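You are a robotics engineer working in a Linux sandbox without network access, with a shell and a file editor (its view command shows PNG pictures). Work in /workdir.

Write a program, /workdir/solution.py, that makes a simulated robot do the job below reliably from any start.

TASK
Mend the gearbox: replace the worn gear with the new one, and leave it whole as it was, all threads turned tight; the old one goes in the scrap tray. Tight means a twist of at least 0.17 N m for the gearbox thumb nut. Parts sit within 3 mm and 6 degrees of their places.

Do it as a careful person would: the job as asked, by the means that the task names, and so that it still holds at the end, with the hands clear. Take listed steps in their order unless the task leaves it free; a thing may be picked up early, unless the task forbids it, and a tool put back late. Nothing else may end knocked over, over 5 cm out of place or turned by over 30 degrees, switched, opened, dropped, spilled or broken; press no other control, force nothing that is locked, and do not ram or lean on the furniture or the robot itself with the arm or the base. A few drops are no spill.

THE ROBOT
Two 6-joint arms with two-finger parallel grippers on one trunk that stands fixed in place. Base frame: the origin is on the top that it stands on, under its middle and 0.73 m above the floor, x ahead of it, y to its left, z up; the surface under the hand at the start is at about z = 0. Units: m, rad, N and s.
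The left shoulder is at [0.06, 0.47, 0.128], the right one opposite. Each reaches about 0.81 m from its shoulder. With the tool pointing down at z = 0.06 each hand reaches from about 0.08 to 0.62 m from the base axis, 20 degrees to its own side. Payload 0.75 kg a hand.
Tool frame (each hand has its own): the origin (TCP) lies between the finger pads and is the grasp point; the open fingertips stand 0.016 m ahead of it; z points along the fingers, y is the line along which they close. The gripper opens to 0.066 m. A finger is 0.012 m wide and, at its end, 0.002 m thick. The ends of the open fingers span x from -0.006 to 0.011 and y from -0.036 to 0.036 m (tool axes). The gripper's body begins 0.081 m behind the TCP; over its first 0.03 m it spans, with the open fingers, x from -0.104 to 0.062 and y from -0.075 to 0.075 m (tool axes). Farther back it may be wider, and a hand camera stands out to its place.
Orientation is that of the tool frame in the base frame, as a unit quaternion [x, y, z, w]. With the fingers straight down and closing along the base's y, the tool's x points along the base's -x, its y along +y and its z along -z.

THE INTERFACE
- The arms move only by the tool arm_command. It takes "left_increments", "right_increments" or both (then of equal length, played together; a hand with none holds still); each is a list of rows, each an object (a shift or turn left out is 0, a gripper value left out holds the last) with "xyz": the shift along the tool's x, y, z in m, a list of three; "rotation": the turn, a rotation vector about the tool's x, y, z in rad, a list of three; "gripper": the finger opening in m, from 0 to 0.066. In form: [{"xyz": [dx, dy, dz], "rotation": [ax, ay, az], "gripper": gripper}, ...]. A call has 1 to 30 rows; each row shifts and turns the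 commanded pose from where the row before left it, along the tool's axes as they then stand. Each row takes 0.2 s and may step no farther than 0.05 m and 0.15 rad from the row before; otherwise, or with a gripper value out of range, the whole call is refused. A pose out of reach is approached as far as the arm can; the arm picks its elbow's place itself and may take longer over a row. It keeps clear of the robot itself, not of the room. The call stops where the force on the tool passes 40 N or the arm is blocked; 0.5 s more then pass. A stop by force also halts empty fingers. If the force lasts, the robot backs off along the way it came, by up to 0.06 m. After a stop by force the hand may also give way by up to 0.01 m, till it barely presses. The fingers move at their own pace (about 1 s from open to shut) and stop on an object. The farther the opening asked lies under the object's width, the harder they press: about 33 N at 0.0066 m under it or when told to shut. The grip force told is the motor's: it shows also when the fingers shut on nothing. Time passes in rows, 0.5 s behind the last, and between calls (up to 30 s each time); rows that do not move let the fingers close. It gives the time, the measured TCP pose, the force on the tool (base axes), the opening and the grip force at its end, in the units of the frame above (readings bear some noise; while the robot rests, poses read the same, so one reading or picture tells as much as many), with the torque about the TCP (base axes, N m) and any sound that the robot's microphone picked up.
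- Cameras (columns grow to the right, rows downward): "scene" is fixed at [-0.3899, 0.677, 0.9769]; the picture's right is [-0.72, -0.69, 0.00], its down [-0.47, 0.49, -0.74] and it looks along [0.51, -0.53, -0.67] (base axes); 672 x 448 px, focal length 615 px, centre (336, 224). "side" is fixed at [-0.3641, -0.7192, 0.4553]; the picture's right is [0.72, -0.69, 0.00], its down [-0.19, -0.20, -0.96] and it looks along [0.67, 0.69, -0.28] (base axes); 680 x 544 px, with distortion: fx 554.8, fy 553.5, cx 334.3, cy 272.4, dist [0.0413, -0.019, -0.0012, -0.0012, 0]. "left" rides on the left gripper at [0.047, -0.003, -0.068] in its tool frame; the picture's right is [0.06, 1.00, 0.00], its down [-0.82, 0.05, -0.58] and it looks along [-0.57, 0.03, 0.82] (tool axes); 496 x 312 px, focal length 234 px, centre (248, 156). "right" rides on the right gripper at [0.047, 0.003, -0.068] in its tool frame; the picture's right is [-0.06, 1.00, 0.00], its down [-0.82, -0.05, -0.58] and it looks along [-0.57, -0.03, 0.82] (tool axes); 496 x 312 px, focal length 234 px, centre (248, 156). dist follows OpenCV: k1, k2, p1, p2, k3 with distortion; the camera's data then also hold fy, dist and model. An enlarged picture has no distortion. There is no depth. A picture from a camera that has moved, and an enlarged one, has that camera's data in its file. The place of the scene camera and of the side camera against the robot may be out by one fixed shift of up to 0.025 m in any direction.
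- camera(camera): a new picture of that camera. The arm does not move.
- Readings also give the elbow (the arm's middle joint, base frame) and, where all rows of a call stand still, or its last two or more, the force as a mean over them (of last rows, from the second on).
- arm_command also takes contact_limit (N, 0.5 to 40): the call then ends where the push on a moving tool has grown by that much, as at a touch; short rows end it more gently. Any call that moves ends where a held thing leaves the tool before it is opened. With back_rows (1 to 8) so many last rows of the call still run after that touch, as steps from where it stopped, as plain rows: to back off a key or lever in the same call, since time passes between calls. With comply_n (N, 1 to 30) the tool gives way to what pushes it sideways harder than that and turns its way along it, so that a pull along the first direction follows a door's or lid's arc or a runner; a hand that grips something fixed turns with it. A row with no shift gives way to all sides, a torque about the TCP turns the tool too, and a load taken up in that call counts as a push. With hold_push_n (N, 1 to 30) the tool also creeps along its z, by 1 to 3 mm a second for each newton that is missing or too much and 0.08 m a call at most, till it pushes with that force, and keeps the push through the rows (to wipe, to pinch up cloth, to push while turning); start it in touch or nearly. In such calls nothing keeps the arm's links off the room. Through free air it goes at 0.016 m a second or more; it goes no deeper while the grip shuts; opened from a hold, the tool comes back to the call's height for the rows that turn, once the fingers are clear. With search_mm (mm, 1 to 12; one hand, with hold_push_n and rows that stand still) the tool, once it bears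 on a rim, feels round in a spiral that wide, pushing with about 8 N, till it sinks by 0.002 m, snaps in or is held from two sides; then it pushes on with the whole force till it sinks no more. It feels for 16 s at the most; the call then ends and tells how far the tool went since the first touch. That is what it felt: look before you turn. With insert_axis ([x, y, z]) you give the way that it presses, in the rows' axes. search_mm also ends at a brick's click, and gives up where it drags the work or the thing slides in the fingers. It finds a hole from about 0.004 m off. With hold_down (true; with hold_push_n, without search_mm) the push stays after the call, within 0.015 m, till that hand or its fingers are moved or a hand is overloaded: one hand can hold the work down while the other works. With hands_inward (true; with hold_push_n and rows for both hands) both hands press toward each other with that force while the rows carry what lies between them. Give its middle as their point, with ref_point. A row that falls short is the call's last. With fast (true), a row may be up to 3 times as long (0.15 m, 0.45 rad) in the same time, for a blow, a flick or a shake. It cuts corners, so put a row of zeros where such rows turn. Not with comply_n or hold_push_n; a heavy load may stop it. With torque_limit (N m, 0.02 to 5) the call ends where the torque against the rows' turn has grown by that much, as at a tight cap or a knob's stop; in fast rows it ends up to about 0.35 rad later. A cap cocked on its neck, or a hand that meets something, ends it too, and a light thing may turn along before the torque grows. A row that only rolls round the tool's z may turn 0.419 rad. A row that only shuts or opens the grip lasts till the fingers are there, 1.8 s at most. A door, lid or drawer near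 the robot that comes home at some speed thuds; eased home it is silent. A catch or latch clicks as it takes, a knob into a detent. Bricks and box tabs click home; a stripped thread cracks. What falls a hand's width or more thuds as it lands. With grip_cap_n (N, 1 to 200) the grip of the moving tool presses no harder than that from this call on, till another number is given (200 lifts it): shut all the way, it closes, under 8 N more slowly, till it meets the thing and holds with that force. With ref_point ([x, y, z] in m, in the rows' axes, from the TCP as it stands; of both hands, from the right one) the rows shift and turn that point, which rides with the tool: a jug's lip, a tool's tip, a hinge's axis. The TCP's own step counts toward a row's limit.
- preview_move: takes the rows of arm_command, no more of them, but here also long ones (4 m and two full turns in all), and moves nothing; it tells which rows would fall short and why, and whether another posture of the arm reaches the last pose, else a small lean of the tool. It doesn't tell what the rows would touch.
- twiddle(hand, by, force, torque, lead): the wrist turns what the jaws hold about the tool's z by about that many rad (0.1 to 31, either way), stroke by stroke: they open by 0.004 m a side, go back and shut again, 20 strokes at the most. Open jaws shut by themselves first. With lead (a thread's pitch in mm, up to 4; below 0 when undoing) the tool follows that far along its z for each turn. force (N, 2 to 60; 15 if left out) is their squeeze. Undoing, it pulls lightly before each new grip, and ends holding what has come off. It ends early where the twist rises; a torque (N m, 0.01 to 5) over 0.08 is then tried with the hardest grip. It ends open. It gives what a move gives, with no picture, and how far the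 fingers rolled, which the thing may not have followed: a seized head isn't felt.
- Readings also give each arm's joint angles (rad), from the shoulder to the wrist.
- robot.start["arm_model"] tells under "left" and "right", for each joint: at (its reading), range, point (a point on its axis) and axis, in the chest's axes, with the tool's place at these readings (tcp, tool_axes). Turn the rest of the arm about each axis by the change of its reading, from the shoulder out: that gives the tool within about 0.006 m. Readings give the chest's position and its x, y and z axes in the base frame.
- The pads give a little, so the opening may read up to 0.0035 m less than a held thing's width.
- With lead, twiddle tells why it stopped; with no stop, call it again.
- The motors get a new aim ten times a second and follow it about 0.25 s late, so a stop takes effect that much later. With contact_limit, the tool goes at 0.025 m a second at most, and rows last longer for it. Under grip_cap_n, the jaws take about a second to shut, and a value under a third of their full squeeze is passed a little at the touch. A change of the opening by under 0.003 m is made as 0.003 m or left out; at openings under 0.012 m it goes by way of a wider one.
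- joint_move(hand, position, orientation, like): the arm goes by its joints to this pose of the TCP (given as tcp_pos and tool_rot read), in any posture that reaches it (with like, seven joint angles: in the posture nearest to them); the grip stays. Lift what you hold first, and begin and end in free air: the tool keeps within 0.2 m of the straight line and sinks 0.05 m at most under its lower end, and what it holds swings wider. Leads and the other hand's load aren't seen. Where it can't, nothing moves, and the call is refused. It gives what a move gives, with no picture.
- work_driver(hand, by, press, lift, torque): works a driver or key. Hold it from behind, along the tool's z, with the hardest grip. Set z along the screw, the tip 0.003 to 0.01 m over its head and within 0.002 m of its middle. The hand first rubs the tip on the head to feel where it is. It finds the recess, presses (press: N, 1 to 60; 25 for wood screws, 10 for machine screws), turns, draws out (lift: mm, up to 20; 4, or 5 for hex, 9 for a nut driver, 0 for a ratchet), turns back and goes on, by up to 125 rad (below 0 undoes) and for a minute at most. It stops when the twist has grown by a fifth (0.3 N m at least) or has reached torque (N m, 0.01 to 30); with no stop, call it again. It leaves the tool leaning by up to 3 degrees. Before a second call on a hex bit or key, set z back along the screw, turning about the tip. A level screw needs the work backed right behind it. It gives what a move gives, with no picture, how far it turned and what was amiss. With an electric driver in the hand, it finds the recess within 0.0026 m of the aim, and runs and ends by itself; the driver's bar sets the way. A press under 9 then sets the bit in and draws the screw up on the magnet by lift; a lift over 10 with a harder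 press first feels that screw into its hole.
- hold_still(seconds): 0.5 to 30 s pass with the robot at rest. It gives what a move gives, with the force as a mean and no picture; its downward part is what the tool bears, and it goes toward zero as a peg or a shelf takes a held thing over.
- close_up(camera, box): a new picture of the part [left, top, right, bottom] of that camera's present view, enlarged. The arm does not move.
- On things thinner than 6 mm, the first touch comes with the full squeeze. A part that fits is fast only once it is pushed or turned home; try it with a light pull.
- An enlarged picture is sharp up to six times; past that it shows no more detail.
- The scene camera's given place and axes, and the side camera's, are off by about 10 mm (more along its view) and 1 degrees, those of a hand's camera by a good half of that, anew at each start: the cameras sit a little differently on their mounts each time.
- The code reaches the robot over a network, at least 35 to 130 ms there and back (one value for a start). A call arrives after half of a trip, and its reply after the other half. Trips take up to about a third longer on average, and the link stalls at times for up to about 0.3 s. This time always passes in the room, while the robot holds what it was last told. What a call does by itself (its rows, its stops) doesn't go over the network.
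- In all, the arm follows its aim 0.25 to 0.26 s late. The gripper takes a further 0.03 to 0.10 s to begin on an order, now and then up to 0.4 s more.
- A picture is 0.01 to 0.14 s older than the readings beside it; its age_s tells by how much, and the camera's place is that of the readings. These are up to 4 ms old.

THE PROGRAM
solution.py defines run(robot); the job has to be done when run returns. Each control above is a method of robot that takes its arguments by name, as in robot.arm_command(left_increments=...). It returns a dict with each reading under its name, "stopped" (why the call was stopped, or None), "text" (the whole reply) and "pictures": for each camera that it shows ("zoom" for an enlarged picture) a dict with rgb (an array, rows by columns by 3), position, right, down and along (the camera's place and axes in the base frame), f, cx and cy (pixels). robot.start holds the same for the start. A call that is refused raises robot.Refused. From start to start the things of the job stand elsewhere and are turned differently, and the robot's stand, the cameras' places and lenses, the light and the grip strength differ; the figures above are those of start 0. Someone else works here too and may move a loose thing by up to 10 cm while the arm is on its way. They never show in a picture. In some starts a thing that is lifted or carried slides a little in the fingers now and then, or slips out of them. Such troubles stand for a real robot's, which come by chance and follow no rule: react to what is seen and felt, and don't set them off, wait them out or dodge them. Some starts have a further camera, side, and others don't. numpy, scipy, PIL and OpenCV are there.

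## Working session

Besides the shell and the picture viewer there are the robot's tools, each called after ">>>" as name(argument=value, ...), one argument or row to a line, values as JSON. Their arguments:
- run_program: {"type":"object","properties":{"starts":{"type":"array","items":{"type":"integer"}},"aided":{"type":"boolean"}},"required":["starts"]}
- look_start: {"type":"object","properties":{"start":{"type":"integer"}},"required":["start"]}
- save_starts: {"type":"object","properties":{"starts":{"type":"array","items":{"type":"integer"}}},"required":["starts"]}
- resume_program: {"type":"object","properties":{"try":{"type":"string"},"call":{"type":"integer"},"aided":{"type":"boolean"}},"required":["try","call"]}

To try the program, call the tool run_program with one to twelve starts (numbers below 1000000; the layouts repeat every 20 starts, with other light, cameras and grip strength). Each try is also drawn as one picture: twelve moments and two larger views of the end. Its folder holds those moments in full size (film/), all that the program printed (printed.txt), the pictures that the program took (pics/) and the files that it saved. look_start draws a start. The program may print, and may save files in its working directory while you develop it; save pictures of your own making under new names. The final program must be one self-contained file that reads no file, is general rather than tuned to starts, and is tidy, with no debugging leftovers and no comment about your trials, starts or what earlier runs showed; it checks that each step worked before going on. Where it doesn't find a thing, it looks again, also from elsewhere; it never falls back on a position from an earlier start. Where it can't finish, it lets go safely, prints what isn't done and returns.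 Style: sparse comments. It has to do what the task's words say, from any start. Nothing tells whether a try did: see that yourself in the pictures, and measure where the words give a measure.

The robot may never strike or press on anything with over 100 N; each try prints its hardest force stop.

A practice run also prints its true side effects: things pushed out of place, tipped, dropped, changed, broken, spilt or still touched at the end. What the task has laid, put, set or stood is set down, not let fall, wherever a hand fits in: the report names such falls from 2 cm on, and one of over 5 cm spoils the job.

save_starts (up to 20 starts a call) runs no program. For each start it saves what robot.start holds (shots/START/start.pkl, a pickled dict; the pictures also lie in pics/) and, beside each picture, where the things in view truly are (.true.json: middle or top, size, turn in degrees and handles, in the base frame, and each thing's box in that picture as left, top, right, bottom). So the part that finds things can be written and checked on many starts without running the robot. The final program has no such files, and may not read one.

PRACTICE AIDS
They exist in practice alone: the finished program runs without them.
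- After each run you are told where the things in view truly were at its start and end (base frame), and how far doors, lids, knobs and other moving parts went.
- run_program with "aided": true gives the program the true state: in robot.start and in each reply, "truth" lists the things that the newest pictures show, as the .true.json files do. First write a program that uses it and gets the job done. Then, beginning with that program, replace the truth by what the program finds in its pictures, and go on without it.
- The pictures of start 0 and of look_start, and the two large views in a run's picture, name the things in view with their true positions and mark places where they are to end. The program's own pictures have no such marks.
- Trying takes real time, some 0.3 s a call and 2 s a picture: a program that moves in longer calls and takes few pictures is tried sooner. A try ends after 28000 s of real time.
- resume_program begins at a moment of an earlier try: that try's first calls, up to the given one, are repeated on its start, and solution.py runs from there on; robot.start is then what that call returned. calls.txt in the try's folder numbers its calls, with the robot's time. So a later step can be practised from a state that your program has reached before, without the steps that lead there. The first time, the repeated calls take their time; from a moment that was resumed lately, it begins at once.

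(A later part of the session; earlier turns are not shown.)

```bash
cd /workdir; python3 -c "
import json,glob,pickle
for s in range(20):
    d=pickle.load(open(f'shots/{s}/start.pkl','rb'))
    print('---',s,list(d['pictures'].keys()), d['left_tcp_pos'], d['right_tcp_pos'], d['chest position'] if 'chest position' in d else '')
    seen={}
    for f in sorted(glob.glob(f'shots/{s}/pics/*.true.json')):
        t=json.load(open(f))
        t=t if isinstance(t,list) else t.get('things',t)
        for o in t:
            k=(o['name'],str(o.get('middle',o.get('top'))))
            if k not in seen:
                seen[k]=1; print('  ',{a:b for a,b in o.items() if a!='box'})
"
```

```text
--- 0 ['scene', 'right', 'left', 'side'] [0.2757, 0.3141, 0.3554] [0.396, -0.4693, 0.2048] [-0.0, -0.0, 0.128]
   {'name': 'output gear', 'centre': [0.175, -0.001, 0.048], 'size': [0.051, 0.051, 0.009], 'yaw': -90.0, 'tilt': 0, 'foot_top_z': [0.043, 0.052]}
   {'name': 'new gear', 'centre': [0.295, -0.178, 0.019], 'size': [0.043, 0.043, 0.019], 'yaw': 165.0, 'tilt': 0, 'foot_top_z': [0.009, 0.028]}
   {'name': 'middle gear', 'centre': [0.175, 0.035, 0.058], 'size': [0.051, 0.051, 0.029], 'yaw': -90.0, 'tilt': 0, 'foot_top_z': [0.043, 0.072]}
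   {'name': 'bearing bridge', 'centre': [0.175, 0.035, 0.077], 'size': [0.2, 0.028, 0.008], 'yaw': -90.0, 'tilt': 0, 'foot_top_z': [0.073, 0.081]}
   {'name': 'gearbox thumb nut', 'centre': [0.175, 0.123, 0.089], 'size': [0.024, 0.024, 0.017], 'yaw': -90.0, 'tilt': 0, 'foot_top_z': [0.081, 0.098]}
   {'name': 'worn gear', 'centre': [0.175, 0.071, 0.053], 'size': [0.043, 0.043, 0.019], 'yaw': -90.0, 'tilt': 0, 'foot_top_z': [0.043, 0.062]}
   {'name': 'scrap', 'top': [0.175, 0.213, 0.013], 'size': [0.079, 0.104], 'yaw': -90.0}
   {'name': 'scrap tray', 'centre': [0.175, 0.213, 0.02], 'size': [0.085, 0.11, 0.022], 'yaw': -90.0, 'tilt': 0, 'foot_top_z': [0.009, 0.031]}
   {'name': 'dust cloth', 'centre': [0.351, 0.424, 0.001], 'corners': [[0.218, 0.56, 0.002], [0.214, 0.3, 0.001], [0.477, 0.293, 0.001], [0.48, 0.553, 0.002]], 'top_z': 0.002, 'own_corners': [[0.218, 0.56, 0.002], [0.214, 0.3, 0.001], [0.477, 0.293, 0.001], [0.48, 0.553, 0.002]], 'lies_open': 1.0}
   {'name': 'gearbox case', 'centre': [0.2, 0.035, 0.049], 'size': [0.208, 0.13, 0.079], 'yaw': -90.0, 'tilt': 0, 'foot_top_z': [0.009, 0.088]}
   {'name': 'gearbox leaflet', 'centre': [0.486, 0.026, 0.133], 'size': [0.42, 0.193, 0.265], 'yaw': -91.0, 'tilt': 0, 'foot_top_z': [0.0, 0.265]}
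--- 1 ['scene', 'right', 'left', 'side'] [0.3082, 0.1752, 0.2338] [0.3438, -0.0869, 0.2329] [0.0002, -0.0001, 0.1281]
   {'name': 'output gear', 'centre': [0.225, -0.051, 0.048], 'size': [0.051, 0.051, 0.009], 'yaw': -90.0, 'tilt': 0, 'foot_top_z': [0.043, 0.052]}
   {'name': 'new gear', 'centre': [0.261, -0.226, 0.019], 'size': [0.043, 0.043, 0.019], 'yaw': 34.0, 'tilt': 0, 'foot_top_z': [0.009, 0.028]}
   {'name': 'middle gear', 'centre': [0.225, -0.015, 0.058], 'size': [0.051, 0.051, 0.029], 'yaw': -90.0, 'tilt': 0, 'foot_top_z': [0.043, 0.072]}
   {'name': 'bearing bridge', 'centre': [0.225, -0.015, 0.077], 'size': [0.2, 0.028, 0.008], 'yaw': -90.0, 'tilt': 0, 'foot_top_z': [0.073, 0.081]}
   {'name': 'gearbox thumb nut', 'centre': [0.225, 0.073, 0.089], 'size': [0.024, 0.024, 0.017], 'yaw': -90.0, 'tilt': 0, 'foot_top_z': [0.081, 0.098]}
   {'name': 'worn gear', 'centre': [0.225, 0.021, 0.053], 'size': [0.043, 0.043, 0.019], 'yaw': -90.0, 'tilt': 0, 'foot_top_z': [0.043, 0.062]}
   {'name': 'scrap', 'top': [0.225, 0.163, 0.013], 'size': [0.079, 0.104], 'yaw': -90.0}
   {'name': 'scrap tray', 'centre': [0.225, 0.163, 0.02], 'size': [0.085, 0.11, 0.022], 'yaw': -90.0, 'tilt': 0, 'foot_top_z': [0.009, 0.031]}
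   {'name': 'gearbox leaflet', 'centre': [0.528, -0.025, 0.133], 'size': [0.42, 0.193, 0.265], 'yaw': -89.0, 'tilt': 0, 'foot_top_z': [0.0, 0.265]}
   {'name': 'gearbox case', 'centre': [0.25, -0.015, 0.049], 'size': [0.208, 0.13, 0.079], 'yaw': -90.0, 'tilt': 0, 'foot_top_z': [0.009, 0.088]}
   {'name': 'gearbox board', 'centre': [0.26, -0.015, 0.005], 'size': [0.45, 0.3, 0.009], 'yaw': -90.0, 'tilt': 0, 'foot_top_z': [0.0, 0.009]}
   {'name': 'dust cloth', 'centre': [0.401, 0.374, 0.001], 'corners': [[0.268, 0.51, 0.002], [0.264, 0.25, 0.001], [0.527, 0.243, 0.001], [0.53, 0.503, 0.002]], 'top_z': 0.002, 'own_corners': [[0.268, 0.51, 0.002], [0.264, 0.25, 0.001], [0.527, 0.243, 0.001], [0.53, 0.503, 0.002]], 'lies_open': 1.0}
--- 2 ['scene', 'right', 'left', 'side'] [0.289, 0.0271, 0.2326] [0.2762, -0.3143, 0.3173] [-0.0, -0.0, 0.1281]
   {'name': 'output gear', 'centre': [0.175, -0.151, 0.048], 'size': [0.051, 0.051, 0.009], 'yaw': -90.0, 'tilt': 0, 'foot_top_z': [0.043, 0.052]}
   {'name': 'new gear', 'centre': [0.267, -0.354, 0.015], 'size': [0.043, 0.043, 0.019], 'yaw': -6.0, 'tilt': 16, 'foot_top_z': [-0.001, 0.03]}
   {'name': 'middle gear', 'centre': [0.175, -0.115, 0.058], 'size': [0.051, 0.051, 0.029], 'yaw': -90.0, 'tilt': 0, 'foot_top_z': [0.043, 0.072]}
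   {'name': 'bearing bridge', 'centre': [0.175, -0.115, 0.077], 'size': [0.2, 0.028, 0.008], 'yaw': -90.0, 'tilt': 0, 'foot_top_z': [0.073, 0.081]}
   {'name': 'gearbox thumb nut', 'centre': [0.175, -0.027, 0.089], 'size': [0.024, 0.024, 0.017], 'yaw': -90.0, 'tilt': 0, 'foot_top_z': [0.081, 0.098]}
   {'name': 'worn gear', 'centre': [0.175, -0.079, 0.053], 'size': [0.043, 0.043, 0.019], 'yaw': -90.0, 'tilt': 0, 'foot_top_z': [0.043, 0.062]}
   {'name': 'scrap', 'top': [0.175, 0.063, 0.013], 'size': [0.079, 0.104], 'yaw': -90.0}
   {'name': 'scrap tray', 'centre': [0.175, 0.063, 0.02], 'size': [0.085, 0.11, 0.022], 'yaw': -90.0, 'tilt': 0, 'foot_top_z': [0.009, 0.031]}
   {'name': 'gearbox case', 'centre': [0.2, -0.115, 0.049], 'size': [0.208, 0.13, 0.079], 'yaw': -90.0, 'tilt': 0, 'foot_top_z': [0.009, 0.088]}
   {'name': 'gearbox board', 'centre': [0.21, -0.115, 0.005], 'size': [0.45, 0.3, 0.009], 'yaw': -90.0, 'tilt': 0, 'foot_top_z': [0.0, 0.009]}
   {'name': 'gearbox leaflet', 'centre': [0.481, -0.131, 0.133], 'size': [0.42, 0.193, 0.265], 'yaw': -88.0, 'tilt': 0, 'foot_top_z': [0.0, 0.265]}
   {'name': 'dust cloth', 'centre': [0.351, 0.274, 0.001], 'corners': [[0.218, 0.41, 0.002], [0.214, 0.15, 0.001], [0.477, 0.143, 0.001], [0.48, 0.403, 0.002]], 'top_z': 0.002, 'own_corners': [[0.218, 0.41, 0.002], [0.214, 0.15, 0.001], [0.477, 0.143, 0.001], [0.48, 0.403, 0.002]], 'lies_open': 1.0}
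--- 3 ['scene', 'right', 'left', 'side'] [0.2901, 0.2038, 0.2941] [0.3414, -0.0962, 0.2586] [-0.0001, -0.0001, 0.1281]
   {'name': 'output gear', 'centre': [0.225, -0.051, 0.048], 'size': [0.051, 0.051, 0.009], 'yaw': -90.0, 'tilt': 0, 'foot_top_z': [0.043, 0.052]}
   {'name': 'new gear', 'centre': [0.273, -0.228, 0.019], 'size': [0.043, 0.043, 0.019], 'yaw': -110.0, 'tilt': 0, 'foot_top_z': [0.009, 0.028]}
   {'name': 'middle gear', 'centre': [0.225, -0.015, 0.058], 'size': [0.051, 0.051, 0.029], 'yaw': -90.0, 'tilt': 0, 'foot_top_z': [0.043, 0.072]}
   {'name': 'bearing bridge', 'centre': [0.225, -0.015, 0.077], 'size': [0.2, 0.028, 0.008], 'yaw': -90.0, 'tilt': 0, 'foot_top_z': [0.073, 0.081]}
   {'name': 'gearbox thumb nut', 'centre': [0.225, 0.073, 0.089], 'size': [0.024, 0.024, 0.017], 'yaw': -90.0, 'tilt': 0, 'foot_top_z': [0.081, 0.098]}
   {'name': 'worn gear', 'centre': [0.225, 0.021, 0.053], 'size': [0.043, 0.043, 0.019], 'yaw': -90.0, 'tilt': 0, 'foot_top_z': [0.043, 0.062]}
   {'name': 'scrap', 'top': [0.225, 0.163, 0.013], 'size': [0.079, 0.104], 'yaw': -90.0}
   {'name': 'gearbox leaflet', 'centre': [0.525, -0.015, 0.133], 'size': [0.42, 0.193, 0.265], 'yaw': -90.0, 'tilt': 0, 'foot_top_z': [0.0, 0.265]}
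   {'name': 'gearbox case', 'centre': [0.25, -0.015, 0.049], 'size': [0.208, 0.13, 0.079], 'yaw': -90.0, 'tilt': 0, 'foot_top_z': [0.009, 0.088]}
   {'name': 'gearbox board', 'centre': [0.26, -0.015, 0.005], 'size': [0.45, 0.3, 0.009], 'yaw': -90.0, 'tilt': 0, 'foot_top_z': [0.0, 0.009]}
   {'name': 'scrap tray', 'centre': [0.225, 0.163, 0.02], 'size': [0.085, 0.11, 0.022], 'yaw': -90.0, 'tilt': 0, 'foot_top_z': [0.009, 0.031]}
   {'name': 'dust cloth', 'centre': [0.401, 0.374, 0.001], 'corners': [[0.268, 0.51, 0.002], [0.264, 0.25, 0.001], [0.527, 0.243, 0.001], [0.53, 0.503, 0.002]], 'top_z': 0.002, 'own_corners': [[0.268, 0.51, 0.002], [0.264, 0.25, 0.001], [0.527, 0.243, 0.001], [0.53, 0.503, 0.002]], 'lies_open': 1.0}
--- 4 ['scene', 'right', 'left', 'side'] [0.3177, 0.4219, 0.2967] [0.3959, -0.4695, 0.2048] [0.0, -0.0001, 0.1281]
   {'name': 'output gear', 'centre': [0.175, -0.001, 0.048], 'size': [0.051, 0.051, 0.009], 'yaw': -90.0, 'tilt': 0, 'foot_top_z': [0.043, 0.052]}
   {'name': 'new gear', 'centre': [0.248, -0.208, 0.014], 'size': [0.043, 0.043, 0.019], 'yaw': 92.0, 'tilt': 14, 'foot_top_z': [0.0, 0.029]}
   {'name': 'middle gear', 'centre': [0.175, 0.035, 0.058], 'size': [0.051, 0.051, 0.029], 'yaw': -90.0, 'tilt': 0, 'foot_top_z': [0.043, 0.072]}
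   {'name': 'bearing bridge', 'centre': [0.175, 0.035, 0.077], 'size': [0.2, 0.028, 0.008], 'yaw': -90.0, 'tilt': 0, 'foot_top_z': [0.073, 0.081]}
   {'name': 'gearbox thumb nut', 'centre': [0.175, 0.123, 0.089], 'size': [0.024, 0.024, 0.017], 'yaw': -90.0, 'tilt': 0, 'foot_top_z': [0.081, 0.098]}
   {'name': 'worn gear', 'centre': [0.175, 0.071, 0.053], 'size': [0.043, 0.043, 0.019], 'yaw': -90.0, 'tilt': 0, 'foot_top_z': [0.043, 0.062]}
   {'name': 'scrap', 'top': [0.175, 0.213, 0.013], 'size': [0.079, 0.104], 'yaw': -90.0}
   {'name': 'dust cloth', 'centre': [0.351, 0.424, 0.001], 'corners': [[0.218, 0.56, 0.002], [0.214, 0.3, 0.001], [0.477, 0.293, 0.001], [0.48, 0.553, 0.002]], 'top_z': 0.002, 'own_corners': [[0.218, 0.56, 0.002], [0.214, 0.3, 0.001], [0.477, 0.293, 0.001], [0.48, 0.553, 0.002]], 'lies_open': 1.0}
   {'name': 'scrap tray', 'centre': [0.175, 0.213, 0.02], 'size': [0.085, 0.11, 0.022], 'yaw': -90.0, 'tilt': 0, 'foot_top_z': [0.009, 0.031]}
--- 5 ['scene', 'right', 'left', 'side'] [0.2955, 0.1956, 0.266] [0.286, -0.0472, 0.2748] [-0.0, -0.0, 0.1279]
   {'name': 'output gear', 'centre': [0.175, -0.051, 0.048], 'size': [0.051, 0.051, 0.009], 'yaw': -90.0, 'tilt': 0, 'foot_top_z': [0.043, 0.052]}
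   {'name': 'new gear', 'centre': [0.292, -0.212, 0.019], 'size': [0.043, 0.043, 0.019], 'yaw': 25.0, 'tilt': 0, 'foot_top_z': [0.009, 0.028]}
   {'name': 'middle gear', 'centre': [0.175, -0.015, 0.058], 'size': [0.051, 0.051, 0.029], 'yaw': -90.0, 'tilt': 0, 'foot_top_z': [0.043, 0.072]}
   {'name': 'bearing bridge', 'centre': [0.175, -0.015, 0.077], 'size': [0.2, 0.028, 0.008], 'yaw': -90.0, 'tilt': 0, 'foot_top_z': [0.073, 0.081]}
   {'name': 'gearbox thumb nut', 'centre': [0.175, 0.073, 0.089], 'size': [0.024, 0.024, 0.017], 'yaw': -90.0, 'tilt': 0, 'foot_top_z': [0.081, 0.098]}
   {'name': 'worn gear', 'centre': [0.175, 0.021, 0.053], 'size': [0.043, 0.043, 0.019], 'yaw': -90.0, 'tilt': 0, 'foot_top_z': [0.043, 0.062]}
   {'name': 'scrap', 'top': [0.175, 0.163, 0.013], 'size': [0.079, 0.104], 'yaw': -90.0}
   {'name': 'gearbox leaflet', 'centre': [0.476, -0.034, 0.133], 'size': [0.42, 0.193, 0.265], 'yaw': -91.0, 'tilt': 0, 'foot_top_z': [0.0, 0.265]}
   {'name': 'gearbox case', 'centre': [0.2, -0.015, 0.049], 'size': [0.208, 0.13, 0.079], 'yaw': -90.0, 'tilt': 0, 'foot_top_z': [0.009, 0.088]}
   {'name': 'gearbox board', 'centre': [0.21, -0.015, 0.005], 'size': [0.45, 0.3, 0.009], 'yaw': -90.0, 'tilt': 0, 'foot_top_z': [0.0, 0.009]}
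   {'name': 'scrap tray', 'centre': [0.175, 0.163, 0.02], 'size': [0.085, 0.11, 0.022], 'yaw': -90.0, 'tilt': 0, 'foot_top_z': [0.009, 0.031]}
   {'name': 'dust cloth', 'centre': [0.351, 0.374, 0.001], 'corners': [[0.218, 0.51, 0.002], [0.214, 0.25, 0.001], [0.477, 0.243, 0.001], [0.48, 0.503, 0.002]], 'top_z': 0.002, 'own_corners': [[0.218, 0.51, 0.002], [0.214, 0.25, 0.001], [0.477, 0.243, 0.001], [0.48, 0.503, 0.002]], 'lies_open': 1.0}
--- 6 ['scene', 'right', 'left', 'side'] [0.3356, 0.1144, 0.2326] [0.3268, -0.1363, 0.2333] [-0.0, -0.0, 0.1281]
   {'name': 'output gear', 'centre': [0.325, -0.101, 0.048], 'size': [0.051, 0.051, 0.009], 'yaw': -90.0, 'tilt': 0, 'foot_top_z': [0.043, 0.052]}
   {'name': 'new gear', 'centre': [0.341, -0.283, 0.019], 'size': [0.043, 0.043, 0.019], 'yaw': 44.0, 'tilt': 0, 'foot_top_z': [0.009, 0.028]}
   {'name': 'middle gear', 'centre': [0.325, -0.065, 0.058], 'size': [0.051, 0.051, 0.029], 'yaw': -90.0, 'tilt': 0, 'foot_top_z': [0.043, 0.072]}
   {'name': 'bearing bridge', 'centre': [0.325, -0.065, 0.077], 'size': [0.2, 0.028, 0.008], 'yaw': -90.0, 'tilt': 0, 'foot_top_z': [0.073, 0.081]}
   {'name': 'gearbox thumb nut', 'centre': [0.325, 0.023, 0.089], 'size': [0.024, 0.024, 0.017], 'yaw': -90.0, 'tilt': 0, 'foot_top_z': [0.081, 0.098]}
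   {'name': 'worn gear', 'centre': [0.325, -0.029, 0.053], 'size': [0.043, 0.043, 0.019], 'yaw': -90.0, 'tilt': 0, 'foot_top_z': [0.043, 0.062]}
   {'name': 'scrap', 'top': [0.325, 0.113, 0.013], 'size': [0.079, 0.104], 'yaw': -90.0}
   {'name': 'gearbox case', 'centre': [0.35, -0.065, 0.049], 'size': [0.208, 0.13, 0.079], 'yaw': -90.0, 'tilt': 0, 'foot_top_z': [0.009, 0.088]}
   {'name': 'scrap tray', 'centre': [0.325, 0.113, 0.02], 'size': [0.085, 0.11, 0.022], 'yaw': -90.0, 'tilt': 0, 'foot_top_z': [0.009, 0.031]}
   {'name': 'gearbox board', 'centre': [0.36, -0.065, 0.005], 'size': [0.45, 0.3, 0.009], 'yaw': -90.0, 'tilt': 0, 'foot_top_z': [0.0, 0.009]}
   {'name': 'gearbox leaflet', 'centre': [0.625, -0.057, 0.133], 'size': [0.42, 0.193, 0.265], 'yaw': -90.0, 'tilt': 0, 'foot_top_z': [0.0, 0.265]}
   {'name': 'dust cloth', 'centre': [0.501, 0.324, 0.001], 'corners': [[0.368, 0.46, 0.002], [0.364, 0.2, 0.001], [0.627, 0.193, 0.001], [0.63, 0.453, 0.002]], 'top_z': 0.002, 'own_corners': [[0.368, 0.46, 0.002], [0.364, 0.2, 0.001], [0.627, 0.193, 0.001], [0.63, 0.453, 0.002]], 'lies_open': 1.0}
--- 7 ['scene', 'right', 'left', 'side'] [0.3963, 0.4698, 0.2542] [0.3245, -0.2643, 0.2578] [0.0, -0.0, 0.1279]
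   {'name': 'output gear', 'centre': [0.175, -0.151, 0.048], 'size': [0.051, 0.051, 0.009], 'yaw': -90.0, 'tilt': 0, 'foot_top_z': [0.043, 0.052]}
   {'name': 'new gear', 'centre': [0.325, -0.299, 0.019], 'size': [0.043, 0.043, 0.019], 'yaw': -1.0, 'tilt': 0, 'foot_top_z': [0.009, 0.028]}
   {'name': 'middle gear', 'centre': [0.175, -0.115, 0.058], 'size': [0.051, 0.051, 0.029], 'yaw': -90.0, 'tilt': 0, 'foot_top_z': [0.043, 0.072]}
   {'name': 'bearing bridge', 'centre': [0.175, -0.115, 0.077], 'size': [0.2, 0.028, 0.008], 'yaw': -90.0, 'tilt': 0, 'foot_top_z': [0.073, 0.081]}
   {'name': 'gearbox thumb nut', 'centre': [0.175, -0.027, 0.089], 'size': [0.024, 0.024, 0.017], 'yaw': -90.0, 'tilt': 0, 'foot_top_z': [0.081, 0.098]}
   {'name': 'worn gear', 'centre': [0.175, -0.079, 0.053], 'size': [0.043, 0.043, 0.019], 'yaw': -90.0, 'tilt': 0, 'foot_top_z': [0.043, 0.062]}
   {'name': 'scrap', 'top': [0.175, 0.063, 0.013], 'size': [0.079, 0.104], 'yaw': -90.0}
   {'name': 'gearbox leaflet', 'centre': [0.482, -0.097, 0.133], 'size': [0.42, 0.193, 0.265], 'yaw': -92.0, 'tilt': 0, 'foot_top_z': [0.0, 0.265]}
   {'name': 'gearbox case', 'centre': [0.2, -0.115, 0.049], 'size': [0.208, 0.13, 0.079], 'yaw': -90.0, 'tilt': 0, 'foot_top_z': [0.009, 0.088]}
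   {'name': 'gearbox board', 'centre': [0.21, -0.115, 0.005], 'size': [0.45, 0.3, 0.009], 'yaw': -90.0, 'tilt': 0, 'foot_top_z': [0.0, 0.009]}
   {'name': 'dust cloth', 'centre': [0.351, 0.274, 0.001], 'corners': [[0.218, 0.41, 0.002], [0.214, 0.15, 0.001], [0.477, 0.143, 0.001], [0.48, 0.403, 0.002]], 'top_z': 0.002, 'own_corners': [[0.218, 0.41, 0.002], [0.214, 0.15, 0.001], [0.477, 0.143, 0.001], [0.48, 0.403, 0.002]], 'lies_open': 1.0}
   {'name': 'scrap tray', 'centre': [0.175, 0.063, 0.02], 'size': [0.085, 0.11, 0.022], 'yaw': -90.0, 'tilt': 0, 'foot_top_z': [0.009, 0.031]}
< truncated lines 101-158 >
...'name': 'worn gear', 'centre': [0.275, 0.021, 0.053], 'size': [0.043, 0.043, 0.019], 'yaw': -90.0, 'tilt': 0, 'foot_top_z': [0.043, 0.062]}
   {'name': 'scrap', 'top': [0.275, 0.163, 0.013], 'size': [0.079, 0.104], 'yaw': -90.0}
   {'name': 'gearbox case', 'centre': [0.3, -0.015, 0.049], 'size': [0.208, 0.13, 0.079], 'yaw': -90.0, 'tilt': 0, 'foot_top_z': [0.009, 0.088]}
   {'name': 'gearbox board', 'centre': [0.31, -0.015, 0.005], 'size': [0.45, 0.3, 0.009], 'yaw': -90.0, 'tilt': 0, 'foot_top_z': [0.0, 0.009]}
   {'name': 'scrap tray', 'centre': [0.275, 0.163, 0.02], 'size': [0.085, 0.11, 0.022], 'yaw': -90.0, 'tilt': 0, 'foot_top_z': [0.009, 0.031]}
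   {'name': 'gearbox leaflet', 'centre': [0.574, 0.008, 0.133], 'size': [0.42, 0.193, 0.265], 'yaw': -89.0, 'tilt': 0, 'foot_top_z': [0.0, 0.265]}
   {'name': 'dust cloth', 'centre': [0.451, 0.374, 0.001], 'corners': [[0.318, 0.51, 0.002], [0.314, 0.25, 0.001], [0.577, 0.243, 0.001], [0.58, 0.503, 0.002]], 'top_z': 0.002, 'own_corners': [[0.318, 0.51, 0.002], [0.314, 0.25, 0.001], [0.577, 0.243, 0.001], [0.58, 0.503, 0.002]], 'lies_open': 1.0}
--- 13 ['scene', 'right', 'left', 'side'] [0.3406, 0.0975, 0.2334] [0.3049, -0.1806, 0.2965] [0.0002, -0.0001, 0.128]
   {'name': 'output gear', 'centre': [0.175, -0.101, 0.048], 'size': [0.051, 0.051, 0.009], 'yaw': -90.0, 'tilt': 0, 'foot_top_z': [0.043, 0.052]}
   {'name': 'new gear', 'centre': [0.305, -0.162, 0.019], 'size': [0.043, 0.043, 0.019], 'yaw': -110.0, 'tilt': 0, 'foot_top_z': [0.009, 0.028]}
   {'name': 'middle gear', 'centre': [0.175, -0.065, 0.058], 'size': [0.051, 0.051, 0.029], 'yaw': -90.0, 'tilt': 0, 'foot_top_z': [0.043, 0.072]}
   {'name': 'bearing bridge', 'centre': [0.175, -0.065, 0.077], 'size': [0.2, 0.028, 0.008], 'yaw': -90.0, 'tilt': 0, 'foot_top_z': [0.073, 0.081]}
   {'name': 'gearbox thumb nut', 'centre': [0.175, 0.023, 0.089], 'size': [0.024, 0.024, 0.017], 'yaw': -90.0, 'tilt': 0, 'foot_top_z': [0.081, 0.098]}
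   {'name': 'worn gear', 'centre': [0.175, -0.029, 0.053], 'size': [0.043, 0.043, 0.019], 'yaw': -90.0, 'tilt': 0, 'foot_top_z': [0.043, 0.062]}
   {'name': 'scrap', 'top': [0.175, 0.113, 0.013], 'size': [0.079, 0.104], 'yaw': -90.0}
   {'name': 'gearbox leaflet', 'centre': [0.48, -0.063, 0.133], 'size': [0.42, 0.193, 0.265], 'yaw': -91.0, 'tilt': 0, 'foot_top_z': [0.0, 0.265]}
   {'name': 'scrap tray', 'centre': [0.175, 0.113, 0.02], 'size': [0.085, 0.11, 0.022], 'yaw': -90.0, 'tilt': 0, 'foot_top_z': [0.009, 0.031]}
   {'name': 'gearbox case', 'centre': [0.2, -0.065, 0.049], 'size': [0.208, 0.13, 0.079], 'yaw': -90.0, 'tilt': 0, 'foot_top_z': [0.009, 0.088]}
   {'name': 'gearbox board', 'centre': [0.21, -0.065, 0.005], 'size': [0.45, 0.3, 0.009], 'yaw': -90.0, 'tilt': 0, 'foot_top_z': [0.0, 0.009]}
   {'name': 'dust cloth', 'centre': [0.351, 0.324, 0.001], 'corners': [[0.218, 0.46, 0.002], [0.214, 0.2, 0.001], [0.477, 0.193, 0.001], [0.48, 0.453, 0.002]], 'top_z': 0.002, 'own_corners': [[0.218, 0.46, 0.002], [0.214, 0.2, 0.001], [0.477, 0.193, 0.001], [0.48, 0.453, 0.002]], 'lies_open': 1.0}
--- 14 ['scene', 'right', 'left', 'side'] [0.2901, 0.0129, 0.2318] [0.3883, -0.3314, 0.235] [0.0001, -0.0002, 0.1281]
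   {'name': 'output gear', 'centre': [0.175, -0.151, 0.048], 'size': [0.051, 0.051, 0.009], 'yaw': -90.0, 'tilt': 0, 'foot_top_z': [0.043, 0.052]}
   {'name': 'new gear', 'centre': [0.292, -0.303, 0.019], 'size': [0.043, 0.043, 0.019], 'yaw': 77.0, 'tilt': 0, 'foot_top_z': [0.009, 0.028]}
   {'name': 'middle gear', 'centre': [0.175, -0.115, 0.058], 'size': [0.051, 0.051, 0.029], 'yaw': -90.0, 'tilt': 0, 'foot_top_z': [0.043, 0.072]}
   {'name': 'bearing bridge', 'centre': [0.175, -0.115, 0.077], 'size': [0.2, 0.028, 0.008], 'yaw': -90.0, 'tilt': 0, 'foot_top_z': [0.073, 0.081]}
   {'name': 'gearbox thumb nut', 'centre': [0.175, -0.027, 0.089], 'size': [0.024, 0.024, 0.017], 'yaw': -90.0, 'tilt': 0, 'foot_top_z': [0.081, 0.098]}
   {'name': 'worn gear', 'centre': [0.175, -0.079, 0.053], 'size': [0.043, 0.043, 0.019], 'yaw': -90.0, 'tilt': 0, 'foot_top_z': [0.043, 0.062]}
   {'name': 'scrap', 'top': [0.175, 0.063, 0.013], 'size': [0.079, 0.104], 'yaw': -90.0}
   {'name': 'scrap tray', 'centre': [0.175, 0.063, 0.02], 'size': [0.085, 0.11, 0.022], 'yaw': -90.0, 'tilt': 0, 'foot_top_z': [0.009, 0.031]}
   {'name': 'gearbox leaflet', 'centre': [0.475, -0.113, 0.133], 'size': [0.42, 0.193, 0.265], 'yaw': -90.0, 'tilt': 0, 'foot_top_z': [0.0, 0.265]}
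   {'name': 'gearbox case', 'centre': [0.2, -0.115, 0.049], 'size': [0.208, 0.13, 0.079], 'yaw': -90.0, 'tilt': 0, 'foot_top_z': [0.009, 0.088]}
   {'name': 'gearbox board', 'centre': [0.21, -0.115, 0.005], 'size': [0.45, 0.3, 0.009], 'yaw': -90.0, 'tilt': 0, 'foot_top_z': [0.0, 0.009]}
   {'name': 'dust cloth', 'centre': [0.351, 0.274, 0.001], 'corners': [[0.218, 0.41, 0.002], [0.214, 0.15, 0.001], [0.477, 0.143, 0.001], [0.48, 0.403, 0.002]], 'top_z': 0.002, 'own_corners': [[0.218, 0.41, 0.002], [0.214, 0.15, 0.001], [0.477, 0.143, 0.001], [0.48, 0.403, 0.002]], 'lies_open': 1.0}
--- 15 ['scene', 'right', 'left', 'side'] [0.3187, 0.1549, 0.2583] [0.3314, -0.1245, 0.2335] [-0.0, -0.0002, 0.128]
   {'name': 'output gear', 'centre': [0.325, -0.051, 0.048], 'size': [0.051, 0.051, 0.009], 'yaw': -90.0, 'tilt': 0, 'foot_top_z': [0.043, 0.052]}
   {'name': 'new gear', 'centre': [0.445, -0.183, 0.019], 'size': [0.043, 0.043, 0.019], 'yaw': 161.0, 'tilt': 0, 'foot_top_z': [0.009, 0.028]}
   {'name': 'middle gear', 'centre': [0.325, -0.015, 0.058], 'size': [0.051, 0.051, 0.029], 'yaw': -90.0, 'tilt': 0, 'foot_top_z': [0.043, 0.072]}
   {'name': 'bearing bridge', 'centre': [0.325, -0.015, 0.077], 'size': [0.2, 0.028, 0.008], 'yaw': -90.0, 'tilt': 0, 'foot_top_z': [0.073, 0.081]}
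   {'name': 'gearbox thumb nut', 'centre': [0.325, 0.073, 0.089], 'size': [0.024, 0.024, 0.017], 'yaw': -90.0, 'tilt': 0, 'foot_top_z': [0.081, 0.098]}
   {'name': 'worn gear', 'centre': [0.325, 0.021, 0.053], 'size': [0.043, 0.043, 0.019], 'yaw': -90.0, 'tilt': 0, 'foot_top_z': [0.043, 0.062]}
   {'name': 'scrap', 'top': [0.325, 0.163, 0.013], 'size': [0.079, 0.104], 'yaw': -90.0}
   {'name': 'gearbox case', 'centre': [0.35, -0.015, 0.049], 'size': [0.208, 0.13, 0.079], 'yaw': -90.0, 'tilt': 0, 'foot_top_z': [0.009, 0.088]}
   {'name': 'scrap tray', 'centre': [0.325, 0.163, 0.02], 'size': [0.085, 0.11, 0.022], 'yaw': -90.0, 'tilt': 0, 'foot_top_z': [0.009, 0.031]}
   {'name': 'gearbox board', 'centre': [0.36, -0.015, 0.005], 'size': [0.45, 0.3, 0.009], 'yaw': -90.0, 'tilt': 0, 'foot_top_z': [0.0, 0.009]}
   {'name': 'gearbox leaflet', 'centre': [0.632, -0.03, 0.133], 'size': [0.42, 0.193, 0.265], 'yaw': -89.0, 'tilt': 0, 'foot_top_z': [0.0, 0.265]}
   {'name': 'dust cloth', 'centre': [0.501, 0.374, 0.001], 'corners': [[0.368, 0.51, 0.002], [0.364, 0.25, 0.001], [0.627, 0.243, 0.001], [0.63, 0.503, 0.002]], 'top_z': 0.002, 'own_corners': [[0.368, 0.51, 0.002], [0.364, 0.25, 0.001], [0.627, 0.243, 0.001], [0.63, 0.503, 0.002]], 'lies_open': 1.0}
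--- 16 ['scene', 'right', 'left', 'side'] [0.3111, 0.1701, 0.2342] [0.3501, -0.0554, 0.2327] [-0.0001, -0.0, 0.1279]
   {'name': 'output gear', 'centre': [0.175, -0.051, 0.048], 'size': [0.051, 0.051, 0.009], 'yaw': -90.0, 'tilt': 0, 'foot_top_z': [0.043, 0.052]}
   {'name': 'new gear', 'centre': [0.25, -0.247, 0.016], 'size': [0.043, 0.043, 0.019], 'yaw': -90.0, 'tilt': 21, 'foot_top_z': [0.0, 0.033]}
   {'name': 'middle gear', 'centre': [0.175, -0.015, 0.058], 'size': [0.051, 0.051, 0.029], 'yaw': -90.0, 'tilt': 0, 'foot_top_z': [0.043, 0.072]}
   {'name': 'bearing bridge', 'centre': [0.175, -0.015, 0.077], 'size': [0.2, 0.028, 0.008], 'yaw': -90.0, 'tilt': 0, 'foot_top_z': [0.073, 0.081]}
   {'name': 'gearbox thumb nut', 'centre': [0.175, 0.073, 0.089], 'size': [0.024, 0.024, 0.017], 'yaw': -90.0, 'tilt': 0, 'foot_top_z': [0.081, 0.098]}
   {'name': 'worn gear', 'centre': [0.175, 0.021, 0.053], 'size': [0.043, 0.043, 0.019], 'yaw': -90.0, 'tilt': 0, 'foot_top_z': [0.043, 0.062]}
   {'name': 'scrap', 'top': [0.175, 0.163, 0.013], 'size': [0.079, 0.104], 'yaw': -90.0}
   {'name': 'gearbox leaflet', 'centre': [0.478, -0.004, 0.133], 'size': [0.42, 0.193, 0.265], 'yaw': -91.0, 'tilt': 0, 'foot_top_z': [0.0, 0.265]}
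   {'name': 'scrap tray', 'centre': [0.175, 0.163, 0.02], 'size': [0.085, 0.11, 0.022], 'yaw': -90.0, 'tilt': 0, 'foot_top_z': [0.009, 0.031]}
   {'name': 'gearbox board', 'centre': [0.21, -0.015, 0.005], 'size': [0.45, 0.3, 0.009], 'yaw': -90.0, 'tilt': 0, 'foot_top_z': [0.0, 0.009]}
   {'name': 'gearbox case', 'centre': [0.2, -0.015, 0.049], 'size': [0.208, 0.13, 0.079], 'yaw': -90.0, 'tilt': 0, 'foot_top_z': [0.009, 0.088]}
   {'name': 'dust cloth', 'centre': [0.351, 0.374, 0.001], 'corners': [[0.218, 0.51, 0.002], [0.214, 0.25, 0.001], [0.477, 0.243, 0.001], [0.48, 0.503, 0.002]], 'top_z': 0.002, 'own_corners': [[0.218, 0.51, 0.002], [0.214, 0.25, 0.001], [0.477, 0.243, 0.001], [0.48, 0.503, 0.002]], 'lies_open': 1.0}
--- 17 ['scene', 'right', 'left', 'side'] [0.3294, 0.1307, 0.2331] [0.3096, -0.1719, 0.2341] [0.0, 0.0002, 0.128]
   {'name': 'output gear', 'centre': [0.325, -0.101, 0.048], 'size': [0.051, 0.051, 0.009], 'yaw': -90.0, 'tilt': 0, 'foot_top_z': [0.043, 0.052]}
   {'name': 'new gear', 'centre': [0.336, -0.216, 0.019], 'size': [0.043, 0.043, 0.019], 'yaw': -3.0, 'tilt': 0, 'foot_top_z': [0.009, 0.028]}
   {'name': 'middle gear', 'centre': [0.325, -0.065, 0.058], 'size': [0.051, 0.051, 0.029], 'yaw': -90.0, 'tilt': 0, 'foot_top_z': [0.043, 0.072]}
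   {'name': 'bearing bridge', 'centre': [0.325, -0.065, 0.077], 'size': [0.2, 0.028, 0.008], 'yaw': -90.0, 'tilt': 0, 'foot_top_z': [0.073, 0.081]}
   {'name': 'gearbox thumb nut', 'centre': [0.325, 0.023, 0.089], 'size': [0.024, 0.024, 0.017], 'yaw': -90.0, 'tilt': 0, 'foot_top_z': [0.081, 0.098]}
   {'name': 'worn gear', 'centre': [0.325, -0.029, 0.053], 'size': [0.043, 0.043, 0.019], 'yaw': -90.0, 'tilt': 0, 'foot_top_z': [0.043, 0.062]}
   {'name': 'scrap', 'top': [0.325, 0.113, 0.013], 'size': [0.079, 0.104], 'yaw': -90.0}
   {'name': 'scrap tray', 'centre': [0.325, 0.113, 0.02], 'size': [0.085, 0.11, 0.022], 'yaw': -90.0, 'tilt': 0, 'foot_top_z': [0.009, 0.031]}
   {'name': 'gearbox case', 'centre': [0.35, -0.065, 0.049], 'size': [0.208, 0.13, 0.079], 'yaw': -90.0, 'tilt': 0, 'foot_top_z': [0.009, 0.088]}
   {'name': 'gearbox board', 'centre': [0.36, -0.065, 0.005], 'size': [0.45, 0.3, 0.009], 'yaw': -90.0, 'tilt': 0, 'foot_top_z': [0.0, 0.009]}
   {'name': 'dust cloth', 'centre': [0.501, 0.324, 0.001], 'corners': [[0.368, 0.46, 0.002], [0.364, 0.2, 0.001], [0.627, 0.193, 0.001], [0.63, 0.453, 0.002]], 'top_z': 0.002, 'own_corners': [[0.368, 0.46, 0.002], [0.364, 0.2, 0.001], [0.627, 0.193, 0.001], [0.63, 0.453, 0.002]], 'lies_open': 1.0}
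   {'name': 'gearbox leaflet', 'centre': [0.633, -0.044, 0.133], 'size': [0.42, 0.193, 0.265], 'yaw': -89.0, 'tilt': 0, 'foot_top_z': [0.0, 0.265]}
--- 18 ['scene', 'right', 'left', 'side'] [0.3255, 0.1415, 0.2337] [0.3178, -0.1555, 0.2331] [-0.0, 0.0001, 0.128]
   {'name': 'output gear', 'centre': [0.225, -0.101, 0.048], 'size': [0.051, 0.051, 0.009], 'yaw': -90.0, 'tilt': 0, 'foot_top_z': [0.043, 0.052]}
   {'name': 'new gear', 'centre': [0.262, -0.282, 0.019], 'size': [0.043, 0.043, 0.019], 'yaw': 27.0, 'tilt': 0, 'foot_top_z': [0.009, 0.028]}
   {'name': 'middle gear', 'centre': [0.225, -0.065, 0.058], 'size': [0.051, 0.051, 0.029], 'yaw': -90.0, 'tilt': 0, 'foot_top_z': [0.043, 0.072]}
   {'name': 'bearing bridge', 'centre': [0.225, -0.065, 0.077], 'size': [0.2, 0.028, 0.008], 'yaw': -90.0, 'tilt': 0, 'foot_top_z': [0.073, 0.081]}
   {'name': 'gearbox thumb nut', 'centre': [0.225, 0.023, 0.089], 'size': [0.024, 0.024, 0.017], 'yaw': -90.0, 'tilt': 0, 'foot_top_z': [0.081, 0.098]}
   {'name': 'worn gear', 'centre': [0.225, -0.029, 0.053], 'size': [0.043, 0.043, 0.019], 'yaw': -90.0, 'tilt': 0, 'foot_top_z': [0.043, 0.062]}
   {'name': 'scrap', 'top': [0.225, 0.113, 0.013], 'size': [0.079, 0.104], 'yaw': -90.0}
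   {'name': 'scrap tray', 'centre': [0.225, 0.113, 0.02], 'size': [0.085, 0.11, 0.022], 'yaw': -90.0, 'tilt': 0, 'foot_top_z': [0.009, 0.031]}
   {'name': 'gearbox case', 'centre': [0.25, -0.065, 0.049], 'size': [0.208, 0.13, 0.079], 'yaw': -90.0, 'tilt': 0, 'foot_top_z': [0.009, 0.088]}
   {'name': 'gearbox board', 'centre': [0.26, -0.065, 0.005], 'size': [0.45, 0.3, 0.009], 'yaw': -90.0, 'tilt': 0, 'foot_top_z': [0.0, 0.009]}
   {'name': 'gearbox leaflet', 'centre': [0.531, -0.069, 0.133], 'size': [0.42, 0.193, 0.265], 'yaw': -89.0, 'tilt': 0, 'foot_top_z': [0.0, 0.265]}
   {'name': 'dust cloth', 'centre': [0.401, 0.324, 0.001], 'corners': [[0.268, 0.46, 0.002], [0.264, 0.2, 0.001], [0.527, 0.193, 0.001], [0.53, 0.453, 0.002]], 'top_z': 0.002, 'own_corners': [[0.268, 0.46, 0.002], [0.264, 0.2, 0.001], [0.527, 0.193, 0.001], [0.53, 0.453, 0.002]], 'lies_open': 1.0}
--- 19 ['scene', 'right', 'left', 'side'] [0.3214, 0.2685, 0.2668] [0.2845, -0.0602, 0.2786] [0.0001, 0.0002, 0.1279]
   {'name': 'output gear', 'centre': [0.275, -0.001, 0.048], 'size': [0.051, 0.051, 0.009], 'yaw': -90.0, 'tilt': 0, 'foot_top_z': [0.043, 0.052]}
   {'name': 'new gear', 'centre': [0.414, -0.144, 0.019], 'size': [0.043, 0.043, 0.019], 'yaw': -44.0, 'tilt': 0, 'foot_top_z': [0.009, 0.028]}
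   {'name': 'middle gear', 'centre': [0.275, 0.035, 0.058], 'size': [0.051, 0.051, 0.029], 'yaw': -90.0, 'tilt': 0, 'foot_top_z': [0.043, 0.072]}
   {'name': 'bearing bridge', 'centre': [0.275, 0.035, 0.077], 'size': [0.2, 0.028, 0.008], 'yaw': -90.0, 'tilt': 0, 'foot_top_z': [0.073, 0.081]}
   {'name': 'gearbox thumb nut', 'centre': [0.275, 0.123, 0.089], 'size': [0.024, 0.024, 0.017], 'yaw': -90.0, 'tilt': 0, 'foot_top_z': [0.081, 0.098]}
   {'name': 'worn gear', 'centre': [0.275, 0.071, 0.053], 'size': [0.043, 0.043, 0.019], 'yaw': -90.0, 'tilt': 0, 'foot_top_z': [0.043, 0.062]}
   {'name': 'scrap', 'top': [0.275, 0.213, 0.013], 'size': [0.079, 0.104], 'yaw': -90.0}
   {'name': 'scrap tray', 'centre': [0.275, 0.213, 0.02], 'size': [0.085, 0.11, 0.022], 'yaw': -90.0, 'tilt': 0, 'foot_top_z': [0.009, 0.031]}
   {'name': 'gearbox case', 'centre': [0.3, 0.035, 0.049], 'size': [0.208, 0.13, 0.079], 'yaw': -90.0, 'tilt': 0, 'foot_top_z': [0.009, 0.088]}
   {'name': 'gearbox board', 'centre': [0.31, 0.035, 0.005], 'size': [0.45, 0.3, 0.009], 'yaw': -90.0, 'tilt': 0, 'foot_top_z': [0.0, 0.009]}
   {'name': 'dust cloth', 'centre': [0.451, 0.424, 0.001], 'corners': [[0.318, 0.56, 0.002], [0.314, 0.3, 0.001], [0.577, 0.293, 0.001], [0.58, 0.553, 0.002]], 'top_z': 0.002, 'own_corners': [[0.318, 0.56, 0.002], [0.314, 0.3, 0.001], [0.577, 0.293, 0.001], [0.58, 0.553, 0.002]], 'lies_open': 1.0}
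   {'name': 'gearbox leaflet', 'centre': [0.575, 0.03, 0.133], 'size': [0.42, 0.193, 0.265], 'yaw': -91.0, 'tilt': 0, 'foot_top_z': [0.0, 0.265]}
```

```bash
cd /workdir; mkdir -p dev view; cat > dev/tab.py <<'E'
import json,glob,pickle,sys
for s in map(int,sys.argv[1:]):
    d=pickle.load(open(f'shots/{s}/start.pkl','rb'))
    seen={}
    for f in sorted(glob.glob(f'shots/{s}/pics/*.true.json')):
        for o in json.load(open(f))['things']: seen[o['name']]=o
    m=seen['middle gear']['centre']; n=seen.get('new gear')
    sc=d['pictures']['scene']
    print(s,'mid',m[:2],'new',n and [round(n['centre'][i]-m[i],3) for i in (0,1)],n and n['tilt'],'cams',len(d['pictures']),'scene',sc['position'],sc['f'],sc['rgb'].shape[:2], 'side', d['pictures'].get('side',{}).get('position'), 'hf',d['pictures']['left']['f'],d['pictures']['left']['rgb'].shape[:2], 'dist' in d['pictures']['left'],'dist' in sc)
E
python3 dev/tab.py $(seq 0 19)
python3 -c "
import pickle,numpy as np,cv2
for cam in ['scene','side']:
  for part in range(2):
    ims=[]
    for s in range(part*10,part*10+9):
        d=pickle.load(open(f'shots/{s}/start.pkl','rb'))
        im=d['pictures'][cam]['rgb'] if cam in d['pictures'] else np.zeros((10,10,3),np.uint8)
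        ims.append(cv2.resize(im,(640,440)))
    cv2.imwrite(f'view/{cam}{part}.png',np.vstack([np.hstack(ims[i*3:i*3+3]) for i in range(3)])[:,:,::-1])
"
```

```text
0 mid [0.175, 0.035] new [0.12, -0.213] 0 cams 4 scene [-0.3899  0.677   0.9769] 615.4 (448, 672) side [-0.3641 -0.7192  0.4553] hf 233.6 (312, 496) False False
1 mid [0.225, -0.015] new [0.036, -0.211] 0 cams 4 scene [-0.2039  0.3409  0.6675] 615.4 (448, 672) side [-0.1403 -0.6168  0.4339] hf 233.6 (312, 496) False False
2 mid [0.175, -0.115] new [0.092, -0.239] 16 cams 4 scene [-0.0764  0.319   0.7188] 528.4 (448, 672) side [-0.5491  0.6181  0.5169] hf 233.6 (312, 496) False False
3 mid [0.225, -0.015] new [0.048, -0.213] 0 cams 4 scene [-0.1474  0.4439  0.6269] 604.8 (448, 672) side [-0.2342 -0.5493  0.4483] hf 233.6 (312, 496) False False
4 mid [0.175, 0.035] new [0.073, -0.243] 14 cams 4 scene [-0.2998  0.4352  0.8419] 615.4 (448, 672) side [-0.4651 -0.6468  0.4395] hf 233.6 (312, 496) False False
5 mid [0.175, -0.015] new [0.117, -0.197] 0 cams 4 scene [-0.0873  0.39    0.7586] 615.4 (448, 672) side [-0.2798 -0.5413  0.4825] hf 233.6 (312, 496) False False
6 mid [0.325, -0.065] new [0.016, -0.218] 0 cams 4 scene [ 0.622 -0.866  0.867] 615.4 (448, 672) side [-0.3922  0.6567  0.5822] hf 233.6 (312, 496) False False
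7 mid [0.175, -0.115] new [0.15, -0.184] 0 cams 4 scene [-0.3689 -0.4803  0.6234] 615.4 (448, 672) side [-0.6277  1.4532  0.5548] hf 233.6 (312, 496) False False
8 mid [0.225, -0.065] new [0.116, -0.191] 0 cams 4 scene [-0.3189 -0.6001  0.9756] 615.4 (448, 672) side [-0.2973  0.4548  0.2983] hf 233.6 (312, 496) False False
9 mid [0.225, -0.065] new [0.15, -0.173] 0 cams 4 scene [-0.2169 -0.5589  0.5475] 615.4 (448, 672) side [ 0.0964 -0.4171  1.2233] hf 233.6 (312, 496) False False
10 mid [0.325, 0.035] new [0.149, -0.195] 0 cams 4 scene [ 0.4437 -0.5451  0.636 ] 526.3 (448, 672) side [ 0.0158 -0.9647  0.4949] hf 233.6 (312, 496) False False
11 mid [0.275, -0.165] new [0.149, -0.126] 0 cams 4 scene [-0.0502  0.5176  0.9159] 615.4 (448, 672) side [-0.3866  0.6596  0.4178] hf 233.6 (312, 496) False False
12 mid [0.275, -0.015] new [0.075, -0.178] 0 cams 4 scene [-0.2356  0.5201  1.0031] 615.4 (448, 672) side [-0.1674  0.5654  0.3876] hf 233.6 (312, 496) False False
13 mid [0.175, -0.065] new [0.13, -0.097] 0 cams 4 scene [-0.1787 -0.3855  0.7489] 615.4 (448, 672) side [-0.3122  0.4952  0.4263] hf 233.6 (312, 496) False False
14 mid [0.175, -0.115] new [0.117, -0.188] 0 cams 4 scene [-0.2681  0.305   0.6143] 615.4 (448, 672) side [-0.6878  1.0068  0.6624] hf 233.6 (312, 496) False False
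15 mid [0.325, -0.015] new [0.12, -0.168] 0 cams 4 scene [ 0.7057 -0.34    0.7179] 483.7 (448, 672) side [ 0.1909 -0.7121  0.3721] hf 233.6 (312, 496) False False
16 mid [0.175, -0.015] new [0.075, -0.232] 21 cams 4 scene [-0.137   0.3792  0.735 ] 615.4 (448, 672) side [-0.288  -0.5477  0.4909] hf 233.6 (312, 496) False False
17 mid [0.325, -0.065] new [0.011, -0.151] 0 cams 4 scene [0.2253 0.0334 0.9135] 472.4 (448, 672) side [-0.1571  0.4902  0.3655] hf 233.6 (312, 496) False False
18 mid [0.225, -0.065] new [0.037, -0.217] 0 cams 4 scene [-0.2035  0.3339  0.6263] 615.4 (448, 672) side [ 0.0914 -0.7809  0.3273] hf 233.6 (312, 496) False False
19 mid [0.275, 0.035] new [0.139, -0.179] 0 cams 4 scene [0.0082 0.4673 0.763 ] 615.4 (448, 672) side [-0.5056 -0.6582  0.5665] hf 233.6 (312, 496) False False
```

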